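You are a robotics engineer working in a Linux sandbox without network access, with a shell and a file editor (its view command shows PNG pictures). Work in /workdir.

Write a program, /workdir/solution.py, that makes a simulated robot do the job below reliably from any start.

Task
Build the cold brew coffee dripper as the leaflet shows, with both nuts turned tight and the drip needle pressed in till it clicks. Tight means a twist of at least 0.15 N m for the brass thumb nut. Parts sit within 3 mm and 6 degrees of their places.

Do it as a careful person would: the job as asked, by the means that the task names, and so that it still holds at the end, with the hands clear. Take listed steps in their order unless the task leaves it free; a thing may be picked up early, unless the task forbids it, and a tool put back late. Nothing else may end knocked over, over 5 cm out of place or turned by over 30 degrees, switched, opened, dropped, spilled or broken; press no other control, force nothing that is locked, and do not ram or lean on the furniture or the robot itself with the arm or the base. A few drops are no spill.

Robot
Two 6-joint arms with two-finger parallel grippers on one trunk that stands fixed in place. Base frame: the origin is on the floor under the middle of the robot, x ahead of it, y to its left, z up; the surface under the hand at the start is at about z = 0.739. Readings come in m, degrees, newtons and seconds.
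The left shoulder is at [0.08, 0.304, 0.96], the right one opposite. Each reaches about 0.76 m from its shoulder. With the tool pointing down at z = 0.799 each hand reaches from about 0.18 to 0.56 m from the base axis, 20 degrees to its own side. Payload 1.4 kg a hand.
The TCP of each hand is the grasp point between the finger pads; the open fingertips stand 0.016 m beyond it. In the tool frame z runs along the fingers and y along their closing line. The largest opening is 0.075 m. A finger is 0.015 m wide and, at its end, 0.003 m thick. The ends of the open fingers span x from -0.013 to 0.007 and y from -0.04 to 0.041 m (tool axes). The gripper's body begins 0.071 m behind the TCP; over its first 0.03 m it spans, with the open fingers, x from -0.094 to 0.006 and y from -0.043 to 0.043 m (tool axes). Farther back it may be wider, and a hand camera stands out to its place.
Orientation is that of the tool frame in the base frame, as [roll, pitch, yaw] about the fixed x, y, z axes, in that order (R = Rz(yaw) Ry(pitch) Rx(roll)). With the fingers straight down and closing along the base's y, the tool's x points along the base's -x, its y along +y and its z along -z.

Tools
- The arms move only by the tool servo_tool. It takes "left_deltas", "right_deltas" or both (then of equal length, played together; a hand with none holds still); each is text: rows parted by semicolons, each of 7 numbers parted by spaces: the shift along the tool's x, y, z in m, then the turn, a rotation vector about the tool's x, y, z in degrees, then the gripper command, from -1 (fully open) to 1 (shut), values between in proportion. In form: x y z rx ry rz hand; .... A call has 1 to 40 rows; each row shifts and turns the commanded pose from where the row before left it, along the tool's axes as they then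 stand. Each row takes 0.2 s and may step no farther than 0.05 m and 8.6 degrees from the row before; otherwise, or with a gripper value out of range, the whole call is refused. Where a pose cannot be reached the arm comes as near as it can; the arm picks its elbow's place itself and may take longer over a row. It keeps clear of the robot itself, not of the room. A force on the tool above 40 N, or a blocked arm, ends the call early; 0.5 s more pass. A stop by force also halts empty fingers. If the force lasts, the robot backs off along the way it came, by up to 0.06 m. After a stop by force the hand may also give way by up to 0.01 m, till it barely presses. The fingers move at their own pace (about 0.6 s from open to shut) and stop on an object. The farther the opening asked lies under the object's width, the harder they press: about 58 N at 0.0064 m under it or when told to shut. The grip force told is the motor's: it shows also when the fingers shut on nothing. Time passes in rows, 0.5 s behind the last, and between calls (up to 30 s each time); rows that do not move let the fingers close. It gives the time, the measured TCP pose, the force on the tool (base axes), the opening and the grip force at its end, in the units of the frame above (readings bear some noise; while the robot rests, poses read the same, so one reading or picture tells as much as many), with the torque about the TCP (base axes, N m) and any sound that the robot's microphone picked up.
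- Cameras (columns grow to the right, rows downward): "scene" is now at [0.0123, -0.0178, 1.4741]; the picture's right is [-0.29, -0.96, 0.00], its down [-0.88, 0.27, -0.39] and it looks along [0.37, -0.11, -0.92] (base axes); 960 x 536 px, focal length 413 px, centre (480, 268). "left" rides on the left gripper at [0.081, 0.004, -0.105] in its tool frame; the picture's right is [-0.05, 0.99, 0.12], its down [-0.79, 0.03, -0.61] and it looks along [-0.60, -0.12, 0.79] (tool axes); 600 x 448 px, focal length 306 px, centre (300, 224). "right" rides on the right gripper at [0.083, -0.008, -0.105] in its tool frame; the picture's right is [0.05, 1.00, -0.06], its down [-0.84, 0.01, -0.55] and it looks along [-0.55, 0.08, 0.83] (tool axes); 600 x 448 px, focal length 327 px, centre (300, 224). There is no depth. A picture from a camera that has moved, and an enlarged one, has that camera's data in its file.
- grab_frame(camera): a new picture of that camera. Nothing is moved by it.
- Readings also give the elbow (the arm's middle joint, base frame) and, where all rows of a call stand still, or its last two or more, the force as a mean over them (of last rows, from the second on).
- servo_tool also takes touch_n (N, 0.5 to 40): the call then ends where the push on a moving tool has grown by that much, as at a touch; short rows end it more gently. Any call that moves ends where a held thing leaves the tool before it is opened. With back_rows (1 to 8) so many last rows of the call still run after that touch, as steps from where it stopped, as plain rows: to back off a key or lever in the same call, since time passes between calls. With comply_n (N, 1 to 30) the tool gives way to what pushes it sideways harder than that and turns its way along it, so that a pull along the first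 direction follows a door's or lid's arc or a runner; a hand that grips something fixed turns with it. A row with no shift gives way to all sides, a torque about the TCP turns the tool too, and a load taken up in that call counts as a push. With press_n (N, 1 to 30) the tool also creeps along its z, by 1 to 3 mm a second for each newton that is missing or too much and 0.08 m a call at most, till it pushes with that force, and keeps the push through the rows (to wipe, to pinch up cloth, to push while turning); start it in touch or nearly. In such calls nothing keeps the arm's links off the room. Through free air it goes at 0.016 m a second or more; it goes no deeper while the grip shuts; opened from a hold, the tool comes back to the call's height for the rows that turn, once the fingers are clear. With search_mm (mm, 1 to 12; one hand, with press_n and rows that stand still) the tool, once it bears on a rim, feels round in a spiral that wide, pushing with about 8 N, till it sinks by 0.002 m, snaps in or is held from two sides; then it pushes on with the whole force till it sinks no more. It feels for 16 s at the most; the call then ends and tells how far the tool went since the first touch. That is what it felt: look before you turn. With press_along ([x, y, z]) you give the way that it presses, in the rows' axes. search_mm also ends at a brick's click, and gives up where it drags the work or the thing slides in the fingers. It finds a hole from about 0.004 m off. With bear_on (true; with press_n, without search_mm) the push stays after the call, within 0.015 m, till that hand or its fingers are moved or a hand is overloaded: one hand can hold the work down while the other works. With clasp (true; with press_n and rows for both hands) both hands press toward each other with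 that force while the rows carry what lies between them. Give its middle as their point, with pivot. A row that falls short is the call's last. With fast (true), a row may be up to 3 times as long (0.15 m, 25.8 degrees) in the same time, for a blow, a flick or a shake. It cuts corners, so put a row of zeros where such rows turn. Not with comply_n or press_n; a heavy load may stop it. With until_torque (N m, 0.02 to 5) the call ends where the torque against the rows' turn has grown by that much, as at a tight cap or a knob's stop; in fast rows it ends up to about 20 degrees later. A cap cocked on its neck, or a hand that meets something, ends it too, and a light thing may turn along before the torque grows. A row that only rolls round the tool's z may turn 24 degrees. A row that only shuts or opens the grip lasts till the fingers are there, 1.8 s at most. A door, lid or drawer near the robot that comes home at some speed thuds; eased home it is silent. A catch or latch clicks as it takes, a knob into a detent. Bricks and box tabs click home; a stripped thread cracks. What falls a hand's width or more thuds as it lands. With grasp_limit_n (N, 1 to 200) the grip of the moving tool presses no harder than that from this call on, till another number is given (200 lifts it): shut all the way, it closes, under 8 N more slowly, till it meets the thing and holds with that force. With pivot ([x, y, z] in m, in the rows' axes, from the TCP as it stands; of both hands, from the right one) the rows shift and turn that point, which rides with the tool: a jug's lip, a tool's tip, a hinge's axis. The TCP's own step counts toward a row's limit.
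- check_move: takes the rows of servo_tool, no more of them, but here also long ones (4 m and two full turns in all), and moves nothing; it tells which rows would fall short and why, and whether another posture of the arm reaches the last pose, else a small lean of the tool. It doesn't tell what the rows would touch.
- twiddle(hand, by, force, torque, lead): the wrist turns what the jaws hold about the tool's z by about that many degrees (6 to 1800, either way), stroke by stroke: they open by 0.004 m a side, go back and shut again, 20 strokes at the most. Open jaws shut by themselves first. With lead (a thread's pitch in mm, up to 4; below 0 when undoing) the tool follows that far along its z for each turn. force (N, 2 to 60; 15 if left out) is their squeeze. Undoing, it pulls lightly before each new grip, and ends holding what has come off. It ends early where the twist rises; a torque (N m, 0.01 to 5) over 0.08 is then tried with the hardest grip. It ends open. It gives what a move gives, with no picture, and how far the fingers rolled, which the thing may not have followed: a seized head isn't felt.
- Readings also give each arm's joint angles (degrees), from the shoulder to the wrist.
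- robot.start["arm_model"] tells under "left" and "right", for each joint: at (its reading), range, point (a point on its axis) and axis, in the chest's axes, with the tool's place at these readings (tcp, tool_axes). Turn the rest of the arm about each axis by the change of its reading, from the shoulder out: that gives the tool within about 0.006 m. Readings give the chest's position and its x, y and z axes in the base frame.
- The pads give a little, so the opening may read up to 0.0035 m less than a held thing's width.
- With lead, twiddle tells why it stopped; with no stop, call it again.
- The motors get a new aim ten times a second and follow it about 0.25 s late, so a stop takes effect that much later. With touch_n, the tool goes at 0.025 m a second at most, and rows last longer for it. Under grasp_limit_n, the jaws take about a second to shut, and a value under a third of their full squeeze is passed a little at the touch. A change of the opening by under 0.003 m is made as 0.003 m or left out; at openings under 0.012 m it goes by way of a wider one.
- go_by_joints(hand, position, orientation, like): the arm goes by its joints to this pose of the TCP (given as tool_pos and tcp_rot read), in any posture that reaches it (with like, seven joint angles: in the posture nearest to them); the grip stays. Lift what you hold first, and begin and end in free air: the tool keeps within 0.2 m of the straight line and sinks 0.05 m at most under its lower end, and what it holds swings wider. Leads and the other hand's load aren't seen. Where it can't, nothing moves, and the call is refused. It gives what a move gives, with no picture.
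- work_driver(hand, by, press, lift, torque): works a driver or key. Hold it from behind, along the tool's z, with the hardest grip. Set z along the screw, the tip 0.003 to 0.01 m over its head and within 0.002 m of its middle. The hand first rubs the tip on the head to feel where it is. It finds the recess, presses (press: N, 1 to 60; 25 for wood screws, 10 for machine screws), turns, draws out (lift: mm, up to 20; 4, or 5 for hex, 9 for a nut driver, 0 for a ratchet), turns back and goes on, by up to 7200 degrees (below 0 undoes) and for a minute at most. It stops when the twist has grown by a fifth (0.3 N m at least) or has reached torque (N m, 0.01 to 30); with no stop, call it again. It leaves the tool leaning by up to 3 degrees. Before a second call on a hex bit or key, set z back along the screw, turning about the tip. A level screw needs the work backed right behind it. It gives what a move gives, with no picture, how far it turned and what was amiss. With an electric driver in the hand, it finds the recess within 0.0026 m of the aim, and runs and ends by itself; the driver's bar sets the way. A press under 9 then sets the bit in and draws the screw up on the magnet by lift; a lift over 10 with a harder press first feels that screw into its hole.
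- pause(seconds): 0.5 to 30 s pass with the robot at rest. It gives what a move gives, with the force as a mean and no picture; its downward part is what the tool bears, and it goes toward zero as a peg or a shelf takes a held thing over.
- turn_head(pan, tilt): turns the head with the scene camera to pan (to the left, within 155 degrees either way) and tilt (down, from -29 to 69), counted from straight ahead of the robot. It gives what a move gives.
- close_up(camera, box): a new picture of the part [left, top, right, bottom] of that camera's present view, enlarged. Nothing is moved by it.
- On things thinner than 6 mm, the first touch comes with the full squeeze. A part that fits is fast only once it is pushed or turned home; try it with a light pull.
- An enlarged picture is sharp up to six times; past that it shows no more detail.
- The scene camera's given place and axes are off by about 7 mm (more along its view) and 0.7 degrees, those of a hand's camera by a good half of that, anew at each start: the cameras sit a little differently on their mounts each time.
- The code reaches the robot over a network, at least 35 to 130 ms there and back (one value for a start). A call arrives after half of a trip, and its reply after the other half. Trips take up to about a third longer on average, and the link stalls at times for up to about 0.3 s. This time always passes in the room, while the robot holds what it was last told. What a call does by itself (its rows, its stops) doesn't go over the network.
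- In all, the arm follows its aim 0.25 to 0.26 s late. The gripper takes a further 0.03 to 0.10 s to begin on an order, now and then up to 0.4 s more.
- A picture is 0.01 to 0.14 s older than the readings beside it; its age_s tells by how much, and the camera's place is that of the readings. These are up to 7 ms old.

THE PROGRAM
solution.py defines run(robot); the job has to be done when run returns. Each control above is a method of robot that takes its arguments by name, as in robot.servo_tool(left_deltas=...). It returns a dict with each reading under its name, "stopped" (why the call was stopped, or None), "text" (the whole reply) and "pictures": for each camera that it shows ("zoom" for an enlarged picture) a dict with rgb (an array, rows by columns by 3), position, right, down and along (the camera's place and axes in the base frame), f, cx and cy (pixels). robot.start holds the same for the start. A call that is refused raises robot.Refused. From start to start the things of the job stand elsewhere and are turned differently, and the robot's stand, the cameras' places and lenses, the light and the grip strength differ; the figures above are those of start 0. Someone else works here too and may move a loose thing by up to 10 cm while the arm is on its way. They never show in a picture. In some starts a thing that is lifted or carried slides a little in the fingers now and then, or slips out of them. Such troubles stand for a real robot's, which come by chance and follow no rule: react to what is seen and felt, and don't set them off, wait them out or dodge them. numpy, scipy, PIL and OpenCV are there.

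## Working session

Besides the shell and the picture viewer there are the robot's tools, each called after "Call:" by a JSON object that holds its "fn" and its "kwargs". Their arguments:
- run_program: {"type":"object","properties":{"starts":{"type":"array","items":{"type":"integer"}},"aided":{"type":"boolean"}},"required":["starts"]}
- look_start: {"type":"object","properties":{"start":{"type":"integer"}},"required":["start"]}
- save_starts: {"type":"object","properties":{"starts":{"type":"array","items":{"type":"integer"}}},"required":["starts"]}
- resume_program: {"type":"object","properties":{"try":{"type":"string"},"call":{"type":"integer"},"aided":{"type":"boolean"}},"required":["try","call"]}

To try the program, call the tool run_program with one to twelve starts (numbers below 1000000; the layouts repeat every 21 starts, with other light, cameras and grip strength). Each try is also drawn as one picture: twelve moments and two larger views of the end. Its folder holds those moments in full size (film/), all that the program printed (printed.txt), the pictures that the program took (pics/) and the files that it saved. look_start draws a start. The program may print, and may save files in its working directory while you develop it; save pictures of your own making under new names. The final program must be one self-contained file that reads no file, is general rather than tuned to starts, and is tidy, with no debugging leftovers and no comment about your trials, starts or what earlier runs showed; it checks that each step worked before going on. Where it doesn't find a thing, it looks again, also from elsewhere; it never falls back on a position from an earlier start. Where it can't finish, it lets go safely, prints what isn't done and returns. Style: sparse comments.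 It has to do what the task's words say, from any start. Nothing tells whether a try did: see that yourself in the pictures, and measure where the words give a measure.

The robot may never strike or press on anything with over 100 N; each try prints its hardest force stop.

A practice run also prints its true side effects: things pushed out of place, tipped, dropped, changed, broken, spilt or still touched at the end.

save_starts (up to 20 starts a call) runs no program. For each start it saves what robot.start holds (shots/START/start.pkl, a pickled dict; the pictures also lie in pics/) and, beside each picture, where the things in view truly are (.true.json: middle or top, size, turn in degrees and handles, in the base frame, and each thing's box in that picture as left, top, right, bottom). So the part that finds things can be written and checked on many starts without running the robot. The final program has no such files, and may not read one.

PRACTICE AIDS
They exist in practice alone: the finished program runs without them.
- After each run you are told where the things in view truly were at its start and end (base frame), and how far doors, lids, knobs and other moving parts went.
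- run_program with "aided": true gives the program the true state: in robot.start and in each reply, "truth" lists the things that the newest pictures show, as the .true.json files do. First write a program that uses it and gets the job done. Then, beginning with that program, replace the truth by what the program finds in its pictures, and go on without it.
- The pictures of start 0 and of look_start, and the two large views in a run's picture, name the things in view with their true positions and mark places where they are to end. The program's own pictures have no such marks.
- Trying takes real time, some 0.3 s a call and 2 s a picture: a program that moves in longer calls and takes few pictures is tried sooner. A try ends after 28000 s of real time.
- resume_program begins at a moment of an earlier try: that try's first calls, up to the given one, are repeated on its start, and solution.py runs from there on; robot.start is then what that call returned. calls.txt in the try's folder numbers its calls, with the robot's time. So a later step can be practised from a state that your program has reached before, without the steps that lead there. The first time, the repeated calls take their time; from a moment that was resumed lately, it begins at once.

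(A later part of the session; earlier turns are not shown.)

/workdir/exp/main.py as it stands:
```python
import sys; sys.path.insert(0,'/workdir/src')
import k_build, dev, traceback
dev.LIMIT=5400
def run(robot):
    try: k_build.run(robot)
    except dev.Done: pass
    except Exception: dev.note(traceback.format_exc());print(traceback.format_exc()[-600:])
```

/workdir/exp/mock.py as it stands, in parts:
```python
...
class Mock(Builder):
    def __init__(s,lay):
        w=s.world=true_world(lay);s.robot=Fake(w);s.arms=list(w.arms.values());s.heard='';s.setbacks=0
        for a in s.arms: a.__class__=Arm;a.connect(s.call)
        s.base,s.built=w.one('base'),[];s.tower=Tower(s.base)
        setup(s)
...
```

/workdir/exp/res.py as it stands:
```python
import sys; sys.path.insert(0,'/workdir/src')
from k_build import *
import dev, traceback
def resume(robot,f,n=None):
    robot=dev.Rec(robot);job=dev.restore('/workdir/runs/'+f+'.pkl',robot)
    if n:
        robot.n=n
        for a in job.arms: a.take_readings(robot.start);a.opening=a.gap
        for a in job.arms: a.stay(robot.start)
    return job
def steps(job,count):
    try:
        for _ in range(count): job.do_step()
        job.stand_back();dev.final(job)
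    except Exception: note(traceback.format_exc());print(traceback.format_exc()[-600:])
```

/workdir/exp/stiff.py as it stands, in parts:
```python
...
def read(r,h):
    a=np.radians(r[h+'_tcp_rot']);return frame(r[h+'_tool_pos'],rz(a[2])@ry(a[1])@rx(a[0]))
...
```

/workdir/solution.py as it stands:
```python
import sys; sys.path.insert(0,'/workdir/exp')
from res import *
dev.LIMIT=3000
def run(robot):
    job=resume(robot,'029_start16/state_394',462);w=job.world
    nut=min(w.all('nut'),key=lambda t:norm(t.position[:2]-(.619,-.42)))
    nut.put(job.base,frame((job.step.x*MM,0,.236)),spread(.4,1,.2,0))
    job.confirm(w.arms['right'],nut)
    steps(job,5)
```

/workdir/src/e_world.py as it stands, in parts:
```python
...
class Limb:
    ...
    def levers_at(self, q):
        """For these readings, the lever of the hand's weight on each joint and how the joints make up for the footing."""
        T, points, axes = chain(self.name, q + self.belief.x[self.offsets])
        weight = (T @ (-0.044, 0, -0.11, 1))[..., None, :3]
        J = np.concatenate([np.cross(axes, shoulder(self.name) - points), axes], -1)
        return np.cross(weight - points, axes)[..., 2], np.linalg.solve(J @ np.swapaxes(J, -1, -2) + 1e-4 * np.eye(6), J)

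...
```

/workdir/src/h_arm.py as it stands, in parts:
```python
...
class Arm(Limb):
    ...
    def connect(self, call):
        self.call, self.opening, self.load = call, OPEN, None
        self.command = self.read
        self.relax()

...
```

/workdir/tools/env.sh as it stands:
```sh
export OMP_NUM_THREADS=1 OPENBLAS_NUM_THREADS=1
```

```bash
cd /workdir && . tools/env.sh && python - <<'E'
import re
s=open('exp/mock.py').read()
s=s.replace("for a in s.arms: a.__class__=Arm;a.connect(s.call)","for a in s.arms: a.__class__=Arm;a.levers=a.levers_at(a.q);a.squeeze=0;a.connect(s.call)")
open('exp/mock.py','w').write(s)
E
time timeout 560 python exp/mock.py 2>&1 | cut -c1-200 | head -80
```

```text
0 built 17 sim 741 calls 333 cpu 18 
1 built 17 sim 825 calls 376 cpu 25 
       plan funnel inf
       plan short 7.75 left [-6. 39. 106. -21. 21. 14.] lean 58 58 [0. 0. 1. 0.3 -0.07 0.74]
2 built 17 sim 767 calls 345 cpu 18 
3 built 17 sim 750 calls 343 cpu 25 
       plan lid 4.6 right [6. 59. 67. 39. 0. 0.] lean 16 16 [0. 0. 1. 0.3 0. 0.74]
4 built 17 sim 772 calls 352 cpu 23 
5 built 17 sim 769 calls 354 cpu 20 
6 built 17 sim 791 calls 367 cpu 22 
       plan funnel 12.4 left [-50. 41. 104. 52. -45. -114.] lean 48 48 home
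7 built 17 sim 801 calls 367 cpu 18 
8 built 17 sim 762 calls 357 cpu 19 
       plan nut 3.92 right [-3. 50. 83. 39. -0. -0.] lean 8 8 [0. 0. 1. 0.26 0.04 0.74]
9 built 17 sim 777 calls 360 cpu 17 
10 built 17 sim 863 calls 389 cpu 26 
       plan filter 8.41 right [11. 74. 44. 7. 0. -0.] lean 55 55 [0. 0. 1. 0.33 0. 0.75]
       plan nut 6.06 right [18. 65. 61. 11. -0. -0.] lean 43 43 [0. 0. 1. 0.33 0. 0.75]
       plan lid 10.1 right [24. 80. 33. 20. 13. 12.] lean 48 48 [0. 0. 1. 0.33 0. 0.75]
11 built 17 sim 734 calls 338 cpu 20 
12 built 17 sim 759 calls 346 cpu 20 
       plan amber inf
       plan amber 8.3 left [6. 74. 43. 16. 8. 78.] lean 47.5 20 [0. 0. 1. 0.3 -0.03 0.74]
13 built 17 sim 753 calls 343 cpu 17 
14 built 17 sim 766 calls 342 cpu 20 
15 built 17 sim 740 calls 338 cpu 18 
16 built 17 sim 806 calls 361 cpu 20 
       plan cup inf
       plan cup 8.28 left [-1. 83. 32. 20. -22. -64.] lean 49.5 40 [0. 0. 1. 0.26 0.11 0.73]
17 built 17 sim 761 calls 357 cpu 19 
18 built 17 sim 786 calls 375 cpu 23 
       plan lid 5.61 right [-7. 52. 80. 24. -0. -0.] lean 24 24 [0. 0. 1. 0.37 0. 0.74]
19 built 17 sim 731 calls 343 cpu 27 
20 built 17 sim 834 calls 380 cpu 18 
real	3m43.739s
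user	7m3.660s
sys	0m0.710s
```

```bash
cd /workdir && cp exp/main.py solution.py && cat tools/s.sh
```

```text
#!/bin/bash
# short log of runs
for d in "$@"; do echo "## $d"; grep -v -E ' find |sight#|settle|lined up|truth| down | home ' $d/say.txt | cut -c1-150; grep truth $d/say.txt | tail -1; done
```

Call:
{"fn": "run_program", "kwargs": {"starts": [220,226], "aided": true}}

```text
start 220: the program ran to its end; ended at 1272 s after 841 calls; force stops 0; side effects: none; picture: runs/033_start220/film.png
truly, at the start (base frame, m): dripper base middle [0.499, 0.187, 0.762], turned -100.0 degrees; long post middle [0.521, 0.414, 0.828], turned 0.0 degrees; short post middle [0.524, 0.371, 0.809], turned -75.0 degrees; long post middle [0.518, 0.456, 0.828], turned -94.0 degrees; short post middle [0.527, 0.328, 0.809], turned -89.0 degrees; dripper shelf middle [0.474, 0.042, 0.771], turned -155.0 degrees; dripper shelf middle [0.495, -0.088, 0.771], turned -12.0 degrees; cork cup middle [0.426, 0.514, 0.765], turned 32.0 degrees; coffee beaker middle [0.309, 0.403, 0.789], turned -149.0 degrees; beaker funnel middle [0.632, 0.194, 0.761], turned 25.0 degrees; amber grounds glass middle [0.332, 0.174, 0.779], turned 13.0 degrees; steel filter middle [0.744, -0.163, 0.773], turned -123.0 degrees; shower dish middle [0.55, 0.64, 0.758], turned -176.0 degrees; blue water flask middle [0.634, 0.295, 0.786], turned -126.0 degrees; flask lid middle [0.671, 0.0, 0.757], turned 40.0 degrees; brass thumb nut middle [0.659, -0.102, 0.757], turned -60.0 degrees
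truly, at the end (base frame, m): dripper base middle [0.499, 0.187, 0.762], turned -100.0 degrees; long post middle [0.511, 0.253, 0.834], turned -13.0 degrees; short post middle [0.487, 0.121, 0.936], turned -104.0 degrees; long post middle [0.487, 0.121, 0.834], turned 168.0 degrees; short post middle [0.511, 0.253, 0.936], turned -105.0 degrees; dripper shelf middle [0.499, 0.187, 0.89], turned 80.0 degrees; dripper shelf middle [0.499, 0.187, 0.964], turned -100.0 degrees; cork cup middle [0.499, 0.187, 0.776], turned -58.0 degrees; coffee beaker middle [0.499, 0.187, 0.804], turned 158.0 degrees; beaker funnel middle [0.499, 0.187, 0.847], turned 36.0 degrees; amber grounds glass middle [0.499, 0.186, 0.898], turned 22.0 degrees; steel filter middle [0.499, 0.187, 0.895], turned -81.0 degrees; shower dish middle [0.498, 0.187, 0.93], turned 134.0 degrees; blue water flask middle [0.499, 0.187, 0.984], turned -92.0 degrees; flask lid middle [0.671, 0.0, 0.757], turned 40.0 degrees; brass thumb nut middle [0.511, 0.253, 0.976], turned 138.0 degrees
Stopped, as the lid is out of reach. Not done: lid

start 226: the program ran to its end; ended at 1087 s after 640 calls; force stops 0; side effects: none; picture: runs/033_start226/film.png
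truly, at the start (base frame, m): dripper base middle [0.405, -0.024, 0.748], turned 155.0 degrees; long post middle [0.609, 0.183, 0.82], turned -73.0 degrees; short post middle [0.62, 0.137, 0.8], turned 92.0 degrees; long post middle [0.598, 0.229, 0.82], turned 98.0 degrees; short post middle [0.63, 0.092, 0.8], turned 2.0 degrees; dripper shelf middle [0.548, -0.179, 0.757], turned -32.0 degrees; dripper shelf middle [0.529, -0.289, 0.757], turned 158.0 degrees; cork cup middle [0.781, 0.274, 0.751], turned 63.0 degrees; coffee beaker middle [0.342, 0.188, 0.778], turned 29.0 degrees; beaker funnel middle [0.605, -0.054, 0.747], turned -137.0 degrees; amber grounds glass middle [0.468, 0.299, 0.767], turned -154.0 degrees; steel filter middle [0.34, -0.151, 0.76], turned 123.0 degrees; shower dish middle [0.415, -0.38, 0.744], turned -81.0 degrees; blue water flask middle [0.291, 0.306, 0.774], turned 162.0 degrees; flask lid middle [0.486, 0.2, 0.743], turned -138.0 degrees; brass thumb nut middle [0.285, -0.33, 0.743], turned -97.0 degrees
truly, at the end (base frame, m): dripper base middle [0.405, -0.024, 0.748], turned 155.0 degrees; long post middle [0.339, 0.008, 0.827], turned -119.0 degrees; short post middle [0.471, -0.055, 0.939], turned 60.0 degrees; long post middle [0.471, -0.055, 0.827], turned 63.0 degrees; short post middle [0.339, 0.008, 0.939], turned -30.0 degrees; dripper shelf middle [0.405, -0.024, 0.969], turned -26.0 degrees; dripper shelf middle [0.405, -0.024, 0.888], turned 155.0 degrees; cork cup middle [0.406, -0.024, 0.763], turned 13.0 degrees; coffee beaker middle [0.406, -0.024, 0.794], turned 8.0 degrees; beaker funnel middle [0.406, -0.023, 0.841], turned -114.0 degrees; amber grounds glass middle [0.406, -0.024, 0.896], turned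 164.0 degrees; steel filter middle [0.406, -0.024, 0.894], turned 134.0 degrees; shower dish middle [0.406, -0.025, 0.931], turned -32.0 degrees; blue water flask middle [0.404, -0.024, 0.991], turned 179.0 degrees; flask lid middle [0.404, -0.023, 1.032], turned -167.0 degrees; brass thumb nut middle [0.471, -0.055, 0.982], turned -82.0 degrees
The dripper is built.
```

```bash
cd /workdir && tools/s.sh runs/033_start220 | grep -v -E 'stroke|tighten' | head -150
```

```text
## runs/033_start220
29/62/79 == checkpoint 0 s 0.9498 table 0.7255 real 79 cpu 21 {'servo_tool': 44, 'turn_head': 1, 'pause': 1, 'grab_frame': 7, 'close_up': 5}
29/62/80 plan cup 2.17 left [33. 51. 81. 42. 5. 43.] lean 8 8 home
35/72/90  gap 54.6 57 [1.27 -0.24 0.56]
53/94/126   seated True [-0.5 0.34 0.11] 0.205
53/94/126 == checkpoint 1 s 0.9455 table 0.7372 real 126 cpu 24 {'servo_tool': 81, 'turn_head': 1, 'pause': 1, 'grab_frame': 7, 'close_up': 12}
53/94/127 plan beaker 0.228 left [24. 11. 135. 18. 4. 15.] lean 16 16 home
59/104/137  gap 47.2 49.2 [0.26 0.78 0.18]
79/128/187   seated True [-0.01 0.1 0.31] 0.332
79/128/187 == checkpoint 2 s 0.9463 table 0.7371 real 187 cpu 26 {'servo_tool': 132, 'turn_head': 1, 'pause': 1, 'grab_frame': 7, 'close_up': 20}
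79/128/188 plan funnel 3.48 left [-8. 67. 52. 31. -8. -14.] lean 31 31 home
86/140/199  gap 51.1 53 [1.24 1.17 0.45]
106/162/241   seated True [0.45 -0.18 0.46] 0.0333
106/162/241 == checkpoint 3 s 0.9447 table 0.7367 real 241 cpu 30 {'servo_tool': 174, 'turn_head': 1, 'pause': 1, 'grab_frame': 7, 'close_up': 28}
106/162/242 plan long 2.06 left [19. 56. 50. 67. 15. 65.] lean 16 16 home
112/173/253  gap 19.9 20.8 [-0.59 0.19 2.19]
136/202/311   seated True [-0.13 -0.05 0.05] 0.0532
136/202/311 == checkpoint 4 s 0.9415 table 0.7336 real 311 cpu 33 {'servo_tool': 231, 'turn_head': 1, 'pause': 1, 'grab_frame': 10, 'close_up': 36}
136/202/312 plan long 0.522 left [16. 40. 81. 36. -7. -15.] lean 24 24 home
143/214/323  gap 19.5 20.7 [0.01 0.03 0.09]
161/236/364   seated True [0.16 0.12 0.38] 0.22
161/236/364 == checkpoint 5 s 0.9402 table 0.7338 real 364 cpu 36 {'servo_tool': 273, 'turn_head': 1, 'pause': 1, 'grab_frame': 12, 'close_up': 42}
161/236/365 plan shelf 2.67 left [-33. 64. 54. 54. 14. 57.] lean 16 16 home
168/249/375  gap 12.5 12.7 [0.21 0.74 0.66]
187/276/423   seated True [0.08 -0.06 0.46] 0.055
187/276/423 == checkpoint 6 s 0.9383 table 0.7333 real 423 cpu 41 {'servo_tool': 320, 'turn_head': 1, 'pause': 1, 'grab_frame': 12, 'close_up': 49}
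187/276/424 plan amber 0.939 left [-22. 16. 131. 17. -0. -0.] lean 16 16 home
193/287/434  gap 48.8 50.7 [0.51 0.51 0.18]
213/312/481   seated True [-0.23 -0.1 0.23] 0.232
213/312/481 == checkpoint 7 s 0.9371 table 0.7329 real 481 cpu 46 {'servo_tool': 367, 'turn_head': 1, 'pause': 1, 'grab_frame': 12, 'close_up': 56}
213/312/482 plan filter 11.9 right [12. 81. 34. 7. -0. 0.] lean 58 58 [0. 0. 1. 0.37 0. 0.73]
216/324/492 SETBACK Astray('the filter has been moved')
225/332/503 review base 1.17 0.553
225/332/503 review shelf 1.13 1
225/332/503 review filter 0.792 1
225/332/503 review dish 1.11 1
225/332/503 review short 0.601 1
225/332/503 review short 0.562 1
225/332/503 review nut 1.22 1
225/332/503 review nut 1.21 1
225/332/503 review flask 1.04 0.64
225/332/503 review needle 0.795 1
225/332/503 review lid 1.21 1
225/332/504 review rack 1.09 0.807
225/332/504 review rest 0.986 0.707
226/332/506   sway [0.1 0.18 0.54 -0.22 -0.01 0.3 ]
226/332/507 plan filter 11.7 right [9. 85. 26. 12. 15. 10.] lean 58 58 [0. 0. 1. 0.37 0. 0.73]
235/348/520  gap 10.1 11.2 [-0.51 -0.13 0.44]
241/360/536 plan filter 3.06 left [-45. 33. 108. 14. 0. -0.] lean 24 24 home
244/372/546 SETBACK Astray('the filter has been moved')
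253/380/556 review base 1.17 0.547
253/380/557 review shelf 1.13 1
253/380/557 review filter 1.14 1
253/380/557 review dish 1.14 1
253/380/557 review short 1.17 1
253/380/557 review short 1.17 1
253/380/557 review nut 1.22 1
253/380/557 review nut 1.2 1
253/380/557 review flask 1.04 0.633
253/380/557 review needle 1.13 1
253/380/557 review lid 1.2 1
253/380/557 review rack 1.1 0.74
253/380/557 review rest 0.996 0.707
254/380/558   sway [0.12 0.18 0.51 -0.22 -0. 0.31]
254/380/559 plan filter 3.58 left [-43. 33. 109. 14. 0. 0.] lean 24 24 home
260/395/570  gap 10.1 11.2 [0.2 0.87 0.18]
288/430/631   seated True [0.2 -0.16 0.65] 0.15
288/430/631 == checkpoint 8 s 0.9367 table 0.7347 real 631 cpu 58 {'servo_tool': 476, 'turn_head': 1, 'pause': 3, 'grab_frame': 14, 'close_up': 81}
288/430/631 plan dish 3.18 left [35. 66. 58. 19. 0. 0.] lean 37 37 home
294/441/641  gap 50.3 52.5 [-1.38 1.29 -0.37]
311/462/688   seated True [0.28 0.06 0.4 ] 0.452
311/462/688 == checkpoint 9 s 0.9361 table 0.7349 real 688 cpu 61 {'servo_tool': 523, 'turn_head': 1, 'pause': 3, 'grab_frame': 14, 'close_up': 87}
311/462/689 plan short 2.24 left [10. 39. 90. 27. -2. -4.] lean 24 24 home
317/472/697  gap 19.9 20.6 [1.34 0.16 1.47]
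335/494/741   seated True [0.14 0.25 0.37] 0.102
335/494/741 == checkpoint 10 s 0.9361 table 0.7348 real 741 cpu 64 {'servo_tool': 566, 'turn_head': 1, 'pause': 3, 'grab_frame': 14, 'close_up': 94}
335/494/741 plan short 1.26 left [6. 35. 103. 11. -4. -7.] lean 31 31 home
342/506/752  gap 19.5 20.6 [0.91 0.7 1.37]
357/525/797   seated True [0.27 0.41 0.15] 0.162
357/525/797 == checkpoint 11 s 0.9359 table 0.7348 real 797 cpu 67 {'servo_tool': 615, 'turn_head': 1, 'pause': 3, 'grab_frame': 14, 'close_up': 100}
357/525/798 plan shelf 5.14 left [-49. 69. 51. 29. 32. 42.] lean 43 43 home
363/538/807  gap 12.9 12.6 [-0.24 0.18 -0.03]
382/564/855   seated True [-0.05 -0.29 0.13] 0.0671
382/564/856 == checkpoint 12 s 0.9350 table 0.7348 real 856 cpu 71 {'servo_tool': 663, 'turn_head': 1, 'pause': 3, 'grab_frame': 14, 'close_up': 106}
382/564/856 plan nut 4.86 right [14. 46. 110. -23. -0. -0.] lean 48 48 home
389/583/869  gap 21.5 22.8 [-0.09 1.48 -0.03]
391/587/875 STOP stopped in row 8 (right hand): the held thing left the tool; the commanded pose is now the measured one
392/588/876 SETBACK Stopped('stopped in row 8 (right hand): the held thing left the tool; the commanded pose is now the measured one')
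401/596/886 review base 1.17 0.553
401/596/886 review nut 1.23 1
401/596/887 review flask -0.27 0
401/596/887 review needle 1.14 1
401/596/887 review lid 1.2 1
401/596/887 review rack 1.13 0.98
401/596/887 review rest 0.933 1
401/596/888 plan nut 4.21 left [-35. 78. 39. 20. 0. -0.] lean 43 43 home
409/617/905  gap 22.2 22.8 [-0.88 -1.07 -0.56]
424/636/941   seated True [-1.06 0.47 0.5 ] 1.24
424/636/941 screw left lean 24 sweep 112
427/640/946   seated True [0.05 -0.17 -0.13] 1.58
454/721/1178   seated True [0.2 0.04 -3.18] 1.53
461/738/1226   seated True [0.26 0.01 -3.65] 1.56
472/783/1366 STOP stopped in row 14 (left hand): the torque grew by the amount asked; the commanded pose is now the measured one
495/806/1453   seated True [0.19 0.03 -5.05] 1.36
499/823/1505 STOP stopped in row 6 (left hand): the torque grew by the amount asked; the commanded pose is now the measured one
509/831/1542   sway [-2.39 -11.66 1.2 0.57 -1.02 -8.08] [0.27 6.53 -0.2 -2.09 0.32 -3.42]
509/831/1542   misfit 8.19 [-2.22 1.28 -0. ]
510/834/1554   back -0.0253 [-0.07 -0.05 -0.09]
513/835/1562   sway [-0.8 -1.94 1.09 -2.58 -0.56 -0.81] [-0.51 1.33 -0.36 0.16 0.23 0.45]
513/835/1562   misfit 0.897 [-1.22 0.15 -0. ]
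514/837/1569   back 0.00224 [-0.17 -0.05 -0.09]
517/838/1576   sway [-0.75 -0.83 0.66 -1.66 -0.69 1.04] [-0.54 1.54 -0.56 0.06 0.26 0.54]
517/838/1576   misfit -0.947 [-2.28 0.3 -0. ]
518/841/1585   back 0.0371 [0.07 0.05 0.07]
522/844/1592   seated True [-1.06 -0.05 -5.27] 2.06
524/844/1594   sway [0.1 -0.51 -0.12 -0.69 -0.12 0.21] [-0.54 1.37 -0.77 0.05 0.1 0.53]
524/844/1594   misfit -0.106 [-1.14 -0.77 -0. ]
524/844/1594 == checkpoint 13 s 0.9346 table 0.7346 real 1594 cpu 87 {'servo_tool': 1352, 'turn_head': 1, 'pause': 6, 'grab_frame': 14, 'close_up': 12
524/844/1596 plan nut 6.17 right [19. 72. 51. 14. -0. -0.] lean 43 43 [0. 0. 1. 0.37 0. 0.73]
532/867/1611  gap 21.5 22.8 [-0.52 -0.43 1. ]
538/879/1628 plan nut 1.92 left [-45. 38. 110. 8. 0. 0.] lean 24 24 home
541/892/1639 SETBACK Astray('the nut has been moved')
550/901/1650 review base 1.17 0.553
550/901/1650 review nut 1.2 1
550/901/1650 review flask -0.27 0
550/901/1650 review needle 1.12 1
550/901/1650 review lid 1.2 1
550/901/1651 review rack 1.13 0.987
550/901/1651 review rest 0.934 1
551/901/1652   sway [0.11 -0.46 -0.11 -0.59 -0.11 0.17] [-0.56 1.41 -0.82 0.04 0.1 0.53]
551/901/1653 plan nut 1.91 left [-42. 38. 109. 8. -0. -0.] lean 24 24 home
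556/916/1663  gap 21.8 22.8 [-0.85 -0.29 0.63]
572/935/1699   seated True [0.21 0.18 -0.04] 0.024
572/935/1699 screw left lean 24 sweep 124
575/940/1704   seated True [0.37 -0.01 0.07] 0.0652
601/1021/1940   seated True [1.24 0.03 -3.4 ] 0.0742
606/1030/1966   seated True [1.23 0.16 -3.66] 0.0933
615/1066/2095 STOP stopped in row 15 (left hand): the torque grew by the amount asked; the commanded pose is now the measured one
631/1081/2173   sway [0.45 2.75 0.52 -0.59 0.44 -4.79] [-0.63 -1.09 0.03 0.9 -0.14 -3.62]
631/1081/2173   misfit 4.89 [-3.47 -0.47 -0. ]
632/1083/2184   back -0.0291 [0.01 0.1 -0.08]
635/1085/2193   sway [0.04 0.8 0.51 -0.59 0.07 -0.3 ] [-0.48 0.58 0.02 0.09 -0.17 0.44]
635/1085/2193   misfit 0.4 [-0.18 -0.88 -0. ]
639/1089/2205   seated True [-0.1 0.02 -5.02] 0.102
641/1089/2207   sway [-0.15 0.34 0.48 0.06 0.22 -0.14] [-0.32 0.49 0.09 -0.14 -0.17 0.53]
641/1089/2207   misfit 0.239 [-0.41 -0.64 -0. ]
641/1089/2207 == checkpoint 14 s 0.9338 table 0.7340 real 2207 cpu 104 {'servo_tool': 1918, 'turn_head': 1, 'pause': 8, 'grab_frame': 15, 'close_up': 
641/1089/2208 plan flask 1.31 left [2. 62. 57. 31. -8. -14.] lean 31 31 home
644/1095/2214 SETBACK Astray('the flask is no longer where it was')
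653/1102/2225 review base 1.17 0.56
```

```bash
cd /workdir && tools/s.sh runs/033_start226 | grep -v -E 'stroke' | head -150
```

```text
## runs/033_start226
29/57/73 == checkpoint 0 s 1.0246 table 0.7267 real 73 cpu 17 {'servo_tool': 42, 'turn_head': 1, 'pause': 1, 'grab_frame': 7, 'close_up': 5}
29/57/73 plan cup inf
29/57/74 plan cup 8.46 left [-1. 82. 38. 10. -19. -66.] lean 52.9 40 [0. 0. 1. 0.26 0.11 0.73]
37/72/89  gap 4 3.5 [-0.69 1.48 0.42]
44/87/115 plan cup 1.78 right [64. 46. 90. 28. 0. 0.] lean 16 16 home
51/106/131  gap 59.8 61.2 [-0.52 -0.29 -0.78]
69/125/162   seated True [0.52 -0.19 0.34] 0.0426
69/125/162 == checkpoint 1 s 1.0217 table 0.7311 real 162 cpu 23 {'servo_tool': 115, 'turn_head': 1, 'pause': 1, 'grab_frame': 8, 'close_up': 14}
69/125/163 plan beaker 0.212 left [-21. 16. 130. 18. 0. 0.] lean 16 16 home
77/144/179  gap 51.9 53.1 [-0.16 0.06 -0.01]
97/167/217   seated True [0.21 -0.13 0.51] 0.365
97/167/217 == checkpoint 2 s 1.0217 table 0.7319 real 217 cpu 27 {'servo_tool': 160, 'turn_head': 1, 'pause': 1, 'grab_frame': 8, 'close_up': 21}
97/167/218 plan funnel 2.59 right [24. 65. 60. 18. -0. 0.] lean 37 37 home
101/180/229 SETBACK Astray('the funnel is no longer where it was')
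110/188/240 review base 1.15 0.76
110/188/240 review long 1.24 1
110/188/240 review long 1.23 1
110/188/241 review shelf 1.16 1
110/188/241 review shelf 1.13 1
110/188/241 review amber 1.02 1
110/188/241 review filter 1.15 1
110/188/241 review dish 1.16 1
110/188/241 review short 1.22 1
110/188/241 review short 1.15 1
110/188/241 review nut 1.23 1
110/188/241 review nut 1.14 1
110/188/241 review flask 1.03 1
110/188/241 review needle 1.2 1
110/188/241 review lid 1.18 1
110/188/241 review rack 1.07 0.62
110/188/241 review rest 0.858 0.34
111/188/243   sway
111/188/244 plan funnel 2.68 right [17. 67. 56. 20. 0. -0.] lean 37 37 home
118/203/257  gap 55.6 57.2 [-0.24 0.07 0.18]
135/221/293   seated True [0.43 0.65 0.53] 0.198
135/221/293 == checkpoint 3 s 1.0210 table 0.7324 real 293 cpu 32 {'servo_tool': 214, 'turn_head': 1, 'pause': 2, 'grab_frame': 9, 'close_up': 36}
135/221/294 plan long 2.15 left [-8. 46. 66. 38. 9. 15.] lean 31 31 home
143/239/309  gap 21.6 22.5 [-0.84 0.67 0.34]
164/262/353   seated True [0.51 0.14 0.32] 0.34
164/262/353 == checkpoint 4 s 1.0205 table 0.7325 real 353 cpu 34 {'servo_tool': 263, 'turn_head': 1, 'pause': 2, 'grab_frame': 9, 'close_up': 44}
164/262/353 plan long 1.28 left [-14. 54. 56. 43. 15. 27.] lean 31 31 home
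169/272/361  gap 21.4 22.5 [-0.47 0.05 0.01]
187/293/394   seated True [0.16 0.2 0.43] 0.116
187/293/395 == checkpoint 5 s 1.0193 table 0.7324 real 395 cpu 36 {'servo_tool': 297, 'turn_head': 1, 'pause': 2, 'grab_frame': 11, 'close_up': 48}
187/293/395 plan shelf 2.24 right [7. 50. 84. 25. -11. -26.] lean 24 24 home
194/308/407  gap 13.7 13.8 [0.86 0.66 1.22]
210/328/440   seated True [-0. 0.01 -0.09] 0.0906
210/328/440 == checkpoint 6 s 1.0187 table 0.7324 real 440 cpu 38 {'servo_tool': 335, 'turn_head': 1, 'pause': 2, 'grab_frame': 11, 'close_up': 53}
210/328/441 plan amber 1.01 left [0. 29. 112. 15. 0. 0.] lean 24 24 home
217/344/454  gap 53.8 55 [-0.39 -0.29 -0.37]
237/370/503   seated True [0.41 -0.21 0.36] 0.125
237/370/503 == checkpoint 7 s 1.0188 table 0.7323 real 503 cpu 44 {'servo_tool': 386, 'turn_head': 1, 'pause': 2, 'grab_frame': 11, 'close_up': 60}
237/370/504 plan filter 2.68 right [27. 22. 126. 16. -0. -0.] lean 16 16 home
245/388/517  gap 11.1 12.2 [-0.77 0.33 0.55]
262/411/554   seated True [0.43 0.1 0.57] 0.0895
262/411/554 == checkpoint 8 s 1.0185 table 0.7325 real 554 cpu 47 {'servo_tool': 429, 'turn_head': 1, 'pause': 2, 'grab_frame': 11, 'close_up': 65}
262/411/555 plan dish 2.13 right [-12. 35. 113. 15. 0. 0.] lean 16 16 home
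268/421/563  gap 56.1 57 [-1.38 0.78 0.09]
285/441/601   seated True [0.25 -0.24 0.43] 0.0478
285/441/601 == checkpoint 9 s 1.0183 table 0.7326 real 601 cpu 50 {'servo_tool': 466, 'turn_head': 1, 'pause': 2, 'grab_frame': 11, 'close_up': 72}
285/441/601 plan short 2.74 left [-18. 55. 64. 26. 13. 18.] lean 37 37 home
292/460/616  gap 21.4 22.4 [-0.32 0.23 0.14]
313/483/659   seated True [0.33 -0.22 0.52] 0.102
313/483/659 == checkpoint 10 s 1.0183 table 0.7329 real 659 cpu 53 {'servo_tool': 512, 'turn_head': 1, 'pause': 2, 'grab_frame': 11, 'close_up': 81}
313/483/659 plan short 1.67 left [-22. 65. 49. 32. 16. 22.] lean 37 37 home
318/492/667  gap 21.4 22.4 [-1.63 0.54 -0.37]
336/514/714   seated True [-0.61 -0.39 0.5 ] 0.138
336/514/714 == checkpoint 11 s 1.0180 table 0.7330 real 714 cpu 56 {'servo_tool': 558, 'turn_head': 1, 'pause': 2, 'grab_frame': 13, 'close_up': 86}
336/514/714 plan shelf 3.28 right [20. 54. 78. 23. -18. -33.] lean 31 31 home
343/531/727  gap 13.9 13.7 [0.24 0.24 -1.13]
364/556/769   seated True [-0.1 0.15 0.14] 0.0441
364/556/769 == checkpoint 12 s 1.0178 table 0.7331 real 769 cpu 60 {'servo_tool': 602, 'turn_head': 1, 'pause': 2, 'grab_frame': 13, 'close_up': 93}
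364/556/770 plan nut 2.27 right [-11. 65. 59. 25. -0. -0.] lean 31 31 home
372/571/781  gap 24.4 24.8 [1.84 0.49 -0.09]
388/591/815   seated True [-0.38 0.09 0.26] 0.0304
388/591/815 screw right lean 31 sweep 104
391/595/820   seated True [-0.42 0.05 0.35] 0.0431
422/700/1105   seated True [-0.09 0.13 -3.26] 0.161
426/709/1130   seated True [-0.01 0.13 -3.33] 0.254
430/718/1154   seated True [0.03 0.1 -3.5 ] 0.325
439/751/1257 STOP stopped in row 10 (right hand): the torque grew by the amount asked; the commanded pose is now the measured on
442/753/1268   tighten 0.136 [0.07 0.01 0.24] 166
443/754/1272   tighten 0.159 [0.11 0. 0.28] 165
444/755/1276   tighten 0.205 [0.1 -0.04 0.27] 164
445/756/1280   tighten 0.275 [0.09 0.07 0.3 ] 163
446/757/1285   tighten 0.249 [0.1 0.04 0.36] 162
447/758/1290   tighten 0.288 [0.06 0.08 0.38] 161
450/759/1298   sway [-3.79 -9.48 1.1 1.08 -1.15 -7.59] [-0.61 -4.68 -0.19 0.78 -1.71 -3.43]
450/759/1298   misfit 7.63 [-3.42 1.83 -0. ]
451/762/1307   back -0.0506 [-0.1 -0.01 -0.06]
454/763/1314   sway [0.03 -1.69 0.81 -1.16 -0.76 -1.12] [1.06 -0.46 -0.18 -1.24 -1.62 0.38]
454/763/1314   misfit 1.15 [-0.7 0.08 -0. ]
455/765/1321   back -0.00948 [-0.03 0. -0.04]
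458/766/1327   sway [0.57 -0.69 0.36 -1.39 -0.68 -0.29] [1.02 -0.6 -0.17 -1.19 -1.55 0.44]
458/766/1327   misfit 0.316 [-0.25 -0.19 -0. ]
462/770/1335   seated True [0.17 -0.01 -4.81] 0.721
464/770/1336   sway [0.15 -0.53 0.32 -0.38 -0.31 -0.31] [0.82 -0.53 -0.11 -1.19 -1.3 0.49]
464/770/1336   misfit 0.345 [-0.55 0.16 -0. ]
464/770/1336 == checkpoint 13 s 1.0174 table 0.7326 real 1336 cpu 69 {'servo_tool': 1138, 'turn_head': 1, 'pause': 4, 'grab_frame': 14, 'close_up': 10
464/770/1337 plan nut 2.19 right [-1. 14. 152. -1. -18. -49.] lean 24 24 home
469/781/1345  gap 23.9 24.8 [0.26 -0.35 0.08]
485/800/1383   seated True [0.12 0.06 0.6 ] 0.0191
485/800/1383 screw left lean 16 sweep 132
489/812/1393   seated True [0.05 0.1 0.8 ] 0.0616
519/901/1616   seated True [0.27 0. -3.56] 0.283
528/936/1713 STOP stopped in row 11 (left hand): the torque grew by the amount asked; the commanded pose is now the measured one
531/939/1724   tighten 0.0718 [-0.01 0.03 0.13] 134
532/940/1728   tighten 0.133 [0.01 -0.03 0.21] 133
533/941/1733   tighten 0.179 [0.07 -0.11 0.27] 132
534/942/1737   tighten 0.198 [-0.02 -0.02 0.32] 131
535/943/1742   tighten 0.232 [0.13 0.03 0.3 ] 130
536/944/1747   tighten 0.284 [-0.03 -0.06 0.33] 129
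539/945/1755   sway [-0.41 2.9 0.09 -0.74 -0.04 -3.34] [-0.16 1.61 -0.85 -1.53 -0.79 -2.78]
539/945/1755   misfit 3.38 [-1.72 -0.77 -0. ]
540/947/1761   back -0.0495 [0.05 0.21 -0.08]
543/948/1768   sway [-0.08 0.82 -0.03 -0.42 -0.06 -0.49] [0.24 0.35 -0.85 -0.9 -0.79 0.07]
543/948/1768   misfit 0.53 [-0.67 0.47 -0. ]
547/951/1777   seated True [-0.29 0.21 -4.94] 1.28
549/951/1779   sway [-0.19 -0.19 -0.02 0.02 -0.03 -0.19] [0.32 -0.1 -0.81 -0.62 -0.8 0.4 ]
549/951/1779   misfit 0.225 [-1.02 -0.05 -0. ]
549/951/1779 == checkpoint 14 s 1.0170 table 0.7323 real 1779 cpu 77 {'servo_tool': 1555, 'turn_head': 1, 'pause': 5, 'grab_frame': 16, 'close_up': 12
549/951/1780 plan flask 1.77 left [14. 4. 150. 15. -30. -70.] lean 31 31 home
555/964/1789  gap 60.5 61 [0.14 0.05 0.04]
582/999/1862   seated True [-0.28 -0.36 0.23] 0.17
582/999/1862 == checkpoint 15 s 1.0170 table 0.7328 real 1862 cpu 85 {'servo_tool': 1622, 'turn_head': 1, 'pause': 5, 'grab_frame': 16, 'close_up': 13
582/999/1863 plan needle 4 left [-2. 39. 93. 7. -0. 0.] lean 40.6 43 home
589/1012/1873  gap 11.8 12.8 [0.44 0.5 0.96]
606/1035/1918   pressed [-0.51 1.31 2.24] [4.6 -3.3 6.2] [0.02 0.29 0.22 3.08 -0.07 -0.02]
607/1036/1924   pressed [-1.82 1.77 1.11] [3.8 -3.6 9.7] [0.02 0.56 0.46 6.81 -0. 0.09]
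608/1038/1930   pressed [-3.9 3.68 -1.94] [1.9 -1.9 12.7] [0.02 0.82 0.69 10.21 0.02 0.16]
609/1039/1937 SOUND heard: snap
609/1039/1937   pressed [-4.89 3.73 -3.14] [0.9 0.4 14. ] [0.02 1.08 0.93 13.61 0.07 0.24]
613/1042/1946   seated True [0.26 -0.08 3.16] 0.0873
613/1042/1947 == checkpoint 16 s 1.0170 table 0.7327 real 1947 cpu 90 {'servo_tool': 1693, 'turn_head': 1, 'pause': 5, 'grab_frame': 16, 'close_up': 1
613/1042/1947 plan lid 3.02 left [-13. 36. 121. -14. -0. 0.] lean 37 37 home
619/1056/1958  gap 59 61 [0.51 -0.85 1.35]
633/1076/2020   pressed [-1.92 0.86 2.88] [-4.1 4.7 -3. ] [0. 0.26 0.21 3.03 -0.07 0.08]
634/1077/2026   pressed [-2.29 0.94 1.96] [-1.9 3.2 3.8] [0. 0.53 0.42 5.33 -0.11 0.1 ]
638/1080/2036   seated True [-0.2 0.28 0.32] 0.0657
639/1087/2041 == final 17 real 2041 cpu 94 {'servo_tool': 1779, 'turn_head': 1, 'pause': 5, 'grab_frame': 16, 'close_up': 143, 'go_by_joints': 7}
640/1087/2042    truth s 1.020 [0.405, -0.024, 0.748] 155 nut [-71.   0.] [234.3 251. ] t0; lid [ 1. -0.] [283.3 299. ] t0; flask [1. 0.] [212.7 289.2] t0; dish [-1.  0.] [183.3 202. ] t0; filter [-1. -0.] [130.4 180.4] t0; glass [-1. -0.] [126.5 189.2] t0; funnel [-0. -1.] [ 92.2 115.7] t0; beaker [-1. -0.] [ 15.7 100. ] t0; cup [-1. -0.] [11.8 44.1] t0; shelf [0. 0.] [145.1 154.9] t0 y0; shelf [0. 0.] [224.5 234.3] t0 y-1; post [72. -1.] [154.9 244.1] t0 y-5; post [-71.   0.] [ 12.7 167.6] t0 y-2; post [-71.   0.] [154.9 244.1] t0 y-5; post [72. -1.] [ 12.7 167.6] t0 y-4;
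```

```bash
cd /workdir && tools/s.sh runs/033_start220 | grep -v -E 'stroke|tighten|review' | sed -n '/checkpoint 14/,$p' | head -60; grep -E 'truth' runs/033_start220/say.txt | tail -1; grep -E 'tighten|stroke' runs/033_start220/say.txt | sed -n '14,52p' | cut -c1-110
```

```text
641/1089/2207 == checkpoint 14 s 0.9338 table 0.7340 real 2207 cpu 104 {'servo_tool': 1918, 'turn_head': 1, 'pause': 8, 'grab_frame': 15, 'close_up': 
641/1089/2208 plan flask 1.31 left [2. 62. 57. 31. -8. -14.] lean 31 31 home
644/1095/2214 SETBACK Astray('the flask is no longer where it was')
663/1125/2249   sway [-0.18 0.3 0.47 0.11 0.17 -0.15] [-0.32 0.49 0.16 -0.11 -0.14 0.53]
663/1125/2249 plan flask 2.05 left [-3. 61. 54. 38. -16. -29.] lean 31 31 home
670/1142/2267  gap 54.2 56 [-0.67 0.73 0.7 ]
689/1167/2324   seated True [0.01 -0.06 0.33] 0.169
689/1167/2324 == checkpoint 15 s 0.9334 table 0.7338 real 2324 cpu 117 {'servo_tool': 2005, 'turn_head': 1, 'pause': 10, 'grab_frame': 18, 'close_up':
689/1167/2324 plan needle 3.28 left [24. 32. 110. -7. 1. 0.] lean 44.9 37 home
695/1177/2335  gap 10.5 11.8 [-1.03 0.41 0.22]
712/1200/2384   pressed [-0.35 -0.62 3.47] [5. -1.9 5.9] [-0.03 0.38 0.11 2.73 -0.21 0.04]
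713/1201/2391   pressed [-2.65 0.04 1.81] [4. -1.2 9.5] [-0.03 0.63 0.33 5.63 -0.26 0.04]
714/1203/2397   pressed [-4.92 1.21 -0.4 ] [0.2 -1.4 10.8] [-0.03 0.89 0.55 8.44 -0.3 0.07]
715/1204/2404 SOUND heard: snap
715/1204/2404   pressed [-6.04 1.94 -1.55] [-0.7 -0.3 13.4] [-0.03 1.14 0.76 11.11 -0.36 0.1 ]
719/1207/2413   seated True [0.13 -0.08 3.38] 0.0763
719/1207/2413 == checkpoint 16 s 0.9332 table 0.7337 real 2413 cpu 120 {'servo_tool': 2082, 'turn_head': 1, 'pause': 10, 'grab_frame': 18, 'close_up':
719/1207/2413 plan lid inf
719/1207/2414 SETBACK Setback('the lid is out of reach')
728/1215/2425 plan lid inf
728/1215/2426 SETBACK Setback('the lid is out of reach')
736/1219/2433 plan lid inf
736/1219/2434 SETBACK Setback('the lid is out of reach')
744/1223/2442 plan lid inf
744/1223/2442 SETBACK Setback('the lid is out of reach')
752/1227/2450 plan lid inf
752/1227/2450 SETBACK Setback('the lid is out of reach')
760/1231/2458 plan lid inf
760/1231/2458 SETBACK Setback('the lid is out of reach')
768/1235/2466 plan lid inf
768/1235/2466 SETBACK Setback('the lid is out of reach')
776/1238/2474 plan lid inf
776/1238/2474 SETBACK Setback('the lid is out of reach')
784/1242/2481 plan lid inf
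784/1242/2482 SETBACK Setback('the lid is out of reach')
792/1246/2490 plan lid inf
792/1246/2491 SETBACK Setback('the lid is out of reach')
800/1250/2498 plan lid inf
800/1250/2498 SETBACK Setback('the lid is out of reach')
808/1254/2506 plan lid inf
808/1254/2507 SETBACK Setback('the lid is out of reach')
816/1258/2514 plan lid inf
816/1258/2515 SETBACK Setback('the lid is out of reach')
824/1262/2523 plan lid inf
824/1262/2524 SETBACK Setback('the lid is out of reach')
832/1266/2531 plan lid inf
832/1266/2532 SETBACK Setback('the lid is out of reach')
840/1269/2539 plan lid inf
840/1269/2540 SETBACK Setback('the lid is out of reach')
840/1269/2540 == final 16 real 2540 cpu 144 {'servo_tool': 2086, 'turn_head': 1, 'pause': 41, 'grab_frame': 30, 'close_up': 235, 'go_by_joints': 10}
841/1269/2542    truth s 0.930 [0.499, 0.187, 0.762] -100 nut [-72.   0.] [235.5 251.6] t0; flask [0. 0.] [212.9 290.3] t0; dish [ 0. -1.] [183.9 202.2] t0; filter [0. 0.] [131.2 181.7] t0; glass [1. 0.] [126.9 190.3] t0; funnel [0. 0.] [ 92.5 116.1] t0; beaker [0. 0.] [ 16.1 101.1] t0; cup [0. 0.] [11.8 44.1] t0; shelf [0. 0.] [224.7 235.5] t0 y0; shelf [0. 0.] [145.2 154.8] t0 y0; post [-72.   0.] [154.8 245.2] t0 y-5; post [72. -0.] [ 12.9 167.7] t0 y-2; post [72. -0.] [154.8 245.2] t0 y-4; post [-72.   0.] [ 12.9 167.7] t0 y-3;
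841/1269/2542    truth s 0.930 [0.499, 0.187, 0.762] -100 nut [-72.   0.] [235.5 251.6] t0; flask [0. 0.] [212.9 290.3] t0; dish [ 0. -1.] [183.9 202.2] t0; filter [0. 0.] [131.2 181.7] t0; glass [1. 0.] [126.9 190.3] t0; funnel [0. 0.] [ 92.5 116.1] t0; beaker [0. 0.] [ 16.1 101.1] t0; cup [0. 0.] [11.8 44.1] t0; shelf [0. 0.] [224.7 235.5] t0 y0; shelf [0. 0.] [145.2 154.8] t0 y0; post [-72.   0.] [154.8 245.2] t0 y-5; post [72. -0.] [ 12.9 167.7] t0 y-2; post [72. -0.] [154.8 245.2] t0 y-4; post [-72.   0.] [ 12.9 167.7] t0 y-3;
462/743/1242   stroke 2.35 [-0.02 -0.01 0.09] 21.8 15.9 [-0.78 -3.35 0.75]
464/751/1264   stroke 2.04 [-0.02 -0.03 0.1 ] 21.8 11.7 [-0.82 -1.72 -0.19]
466/758/1286   stroke 1.73 [0.11 -0.09 0.11] 21.8 16.5 [-0.15 -0.98 -0.46]
468/765/1309   stroke 1.42 [0.07 -0.04 0.07] 21.8 16 [-1.27 -1.7 0.31]
470/774/1337   stroke 1.11 [0. -0.07 0.04] 21.8 11.3 [-0.98 -2.46 -1.19]
475/785/1376   tighten 0.0403 [0.04 -0.1 0.08] 130
476/786/1380   tighten 0.0147 [0.04 -0.08 0.15] 128
477/787/1384   tighten 0.106 [0.05 -0.09 0.15] 128
478/788/1388   tighten 0.102 [0.12 -0.1 0.19] 127
479/790/1392   tighten 0.178 [0.09 -0.07 0.22] 126
480/790/1396   tighten 0.198 [0.08 -0.12 0.26] 124
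481/792/1400   tighten 0.0826 [0.01 -0.07 0.17] 123
482/792/1404   tighten 0.149 [0.06 -0.06 0.17] 122
483/794/1407   tighten 0.103 [0.03 -0.06 0.15] 120
484/795/1411   tighten 0.0936 [0.16 -0.06 0.2 ] 119
485/796/1415   tighten 0.113 [0.08 -0.06 0.15] 118
486/797/1419   tighten 0.192 [0.02 -0.07 0.16] 117
487/798/1422   tighten 0.101 [0.03 -0.1 0.18] 115
488/799/1426   tighten 0.156 [0.05 -0.05 0.17] 114
489/800/1431   tighten 0.16 [0.04 -0.07 0.16] 113
490/801/1436   tighten 0.176 [0.01 -0.08 0.2 ] 112
491/802/1442   tighten 0.0814 [-0.04 -0.1 0.19] 110
497/816/1487   stroke 0.954 [0.07 -0.07 0.19] 22.6 12.3 [-1.32 -1.15 -0.57]
502/826/1514   tighten 0.0531 [0.06 0.1 0.15] -168
503/826/1518   tighten 0.102 [0.07 0.03 0.19] -169
504/828/1523   tighten 0.169 [0.09 0.06 0.23] -170
505/829/1527   tighten 0.194 [0.14 0.05 0.26] -171
506/830/1533   tighten 0.299 [0.1 0.06 0.31] -171
577/946/1718   stroke 6.07 [0.11 -0.08 0.08] 22.6 21.9 [0.29 0.41 -2.51]
579/953/1739   stroke 5.73 [0.01 -0.06 0.09] 21.8 8.7 [-0.1 -1.62 -0.48]
581/960/1764   stroke 5.38 [0.05 -0.02 0.08] 22.2 15.7 [1.34 -1.5 -0.49]
583/967/1787   stroke 5.04 [-0.01 -0.05 0.09] 22.2 16.5 [0.29 -1.62 -1.55]
585/974/1807   stroke 4.69 [0.09 -0.08 0.07] 21.8 9.4 [0.78 -0.77 -1.42]
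587/981/1828   stroke 4.35 [0.02 -0.06 0.1 ] 22.2 20.8 [-0.12 -1.17 -1.18]
589/988/1849   stroke 4.01 [0.02 0. 0.11] 22.2 9.6 [0.65 -1.85 0.21]
591/995/1871   stroke 3.66 [0.06 -0.07 0.08] 22.2 14.2 [1.28 -1.74 0.03]
593/1002/1891   stroke 3.32 [0.06 -0.07 0.05] 22.6 16.3 [0.49 -1.25 -1.23]
595/1010/1912   stroke 2.97 [0.09 -0.06 0.05] 21.8 8.6 [-0.01 -0.99 -1.4 ]
597/1017/1933   stroke 2.63 [0.02 -0.04 0.09] 22.2 20.2 [0.2 -1.68 -0.39]
```

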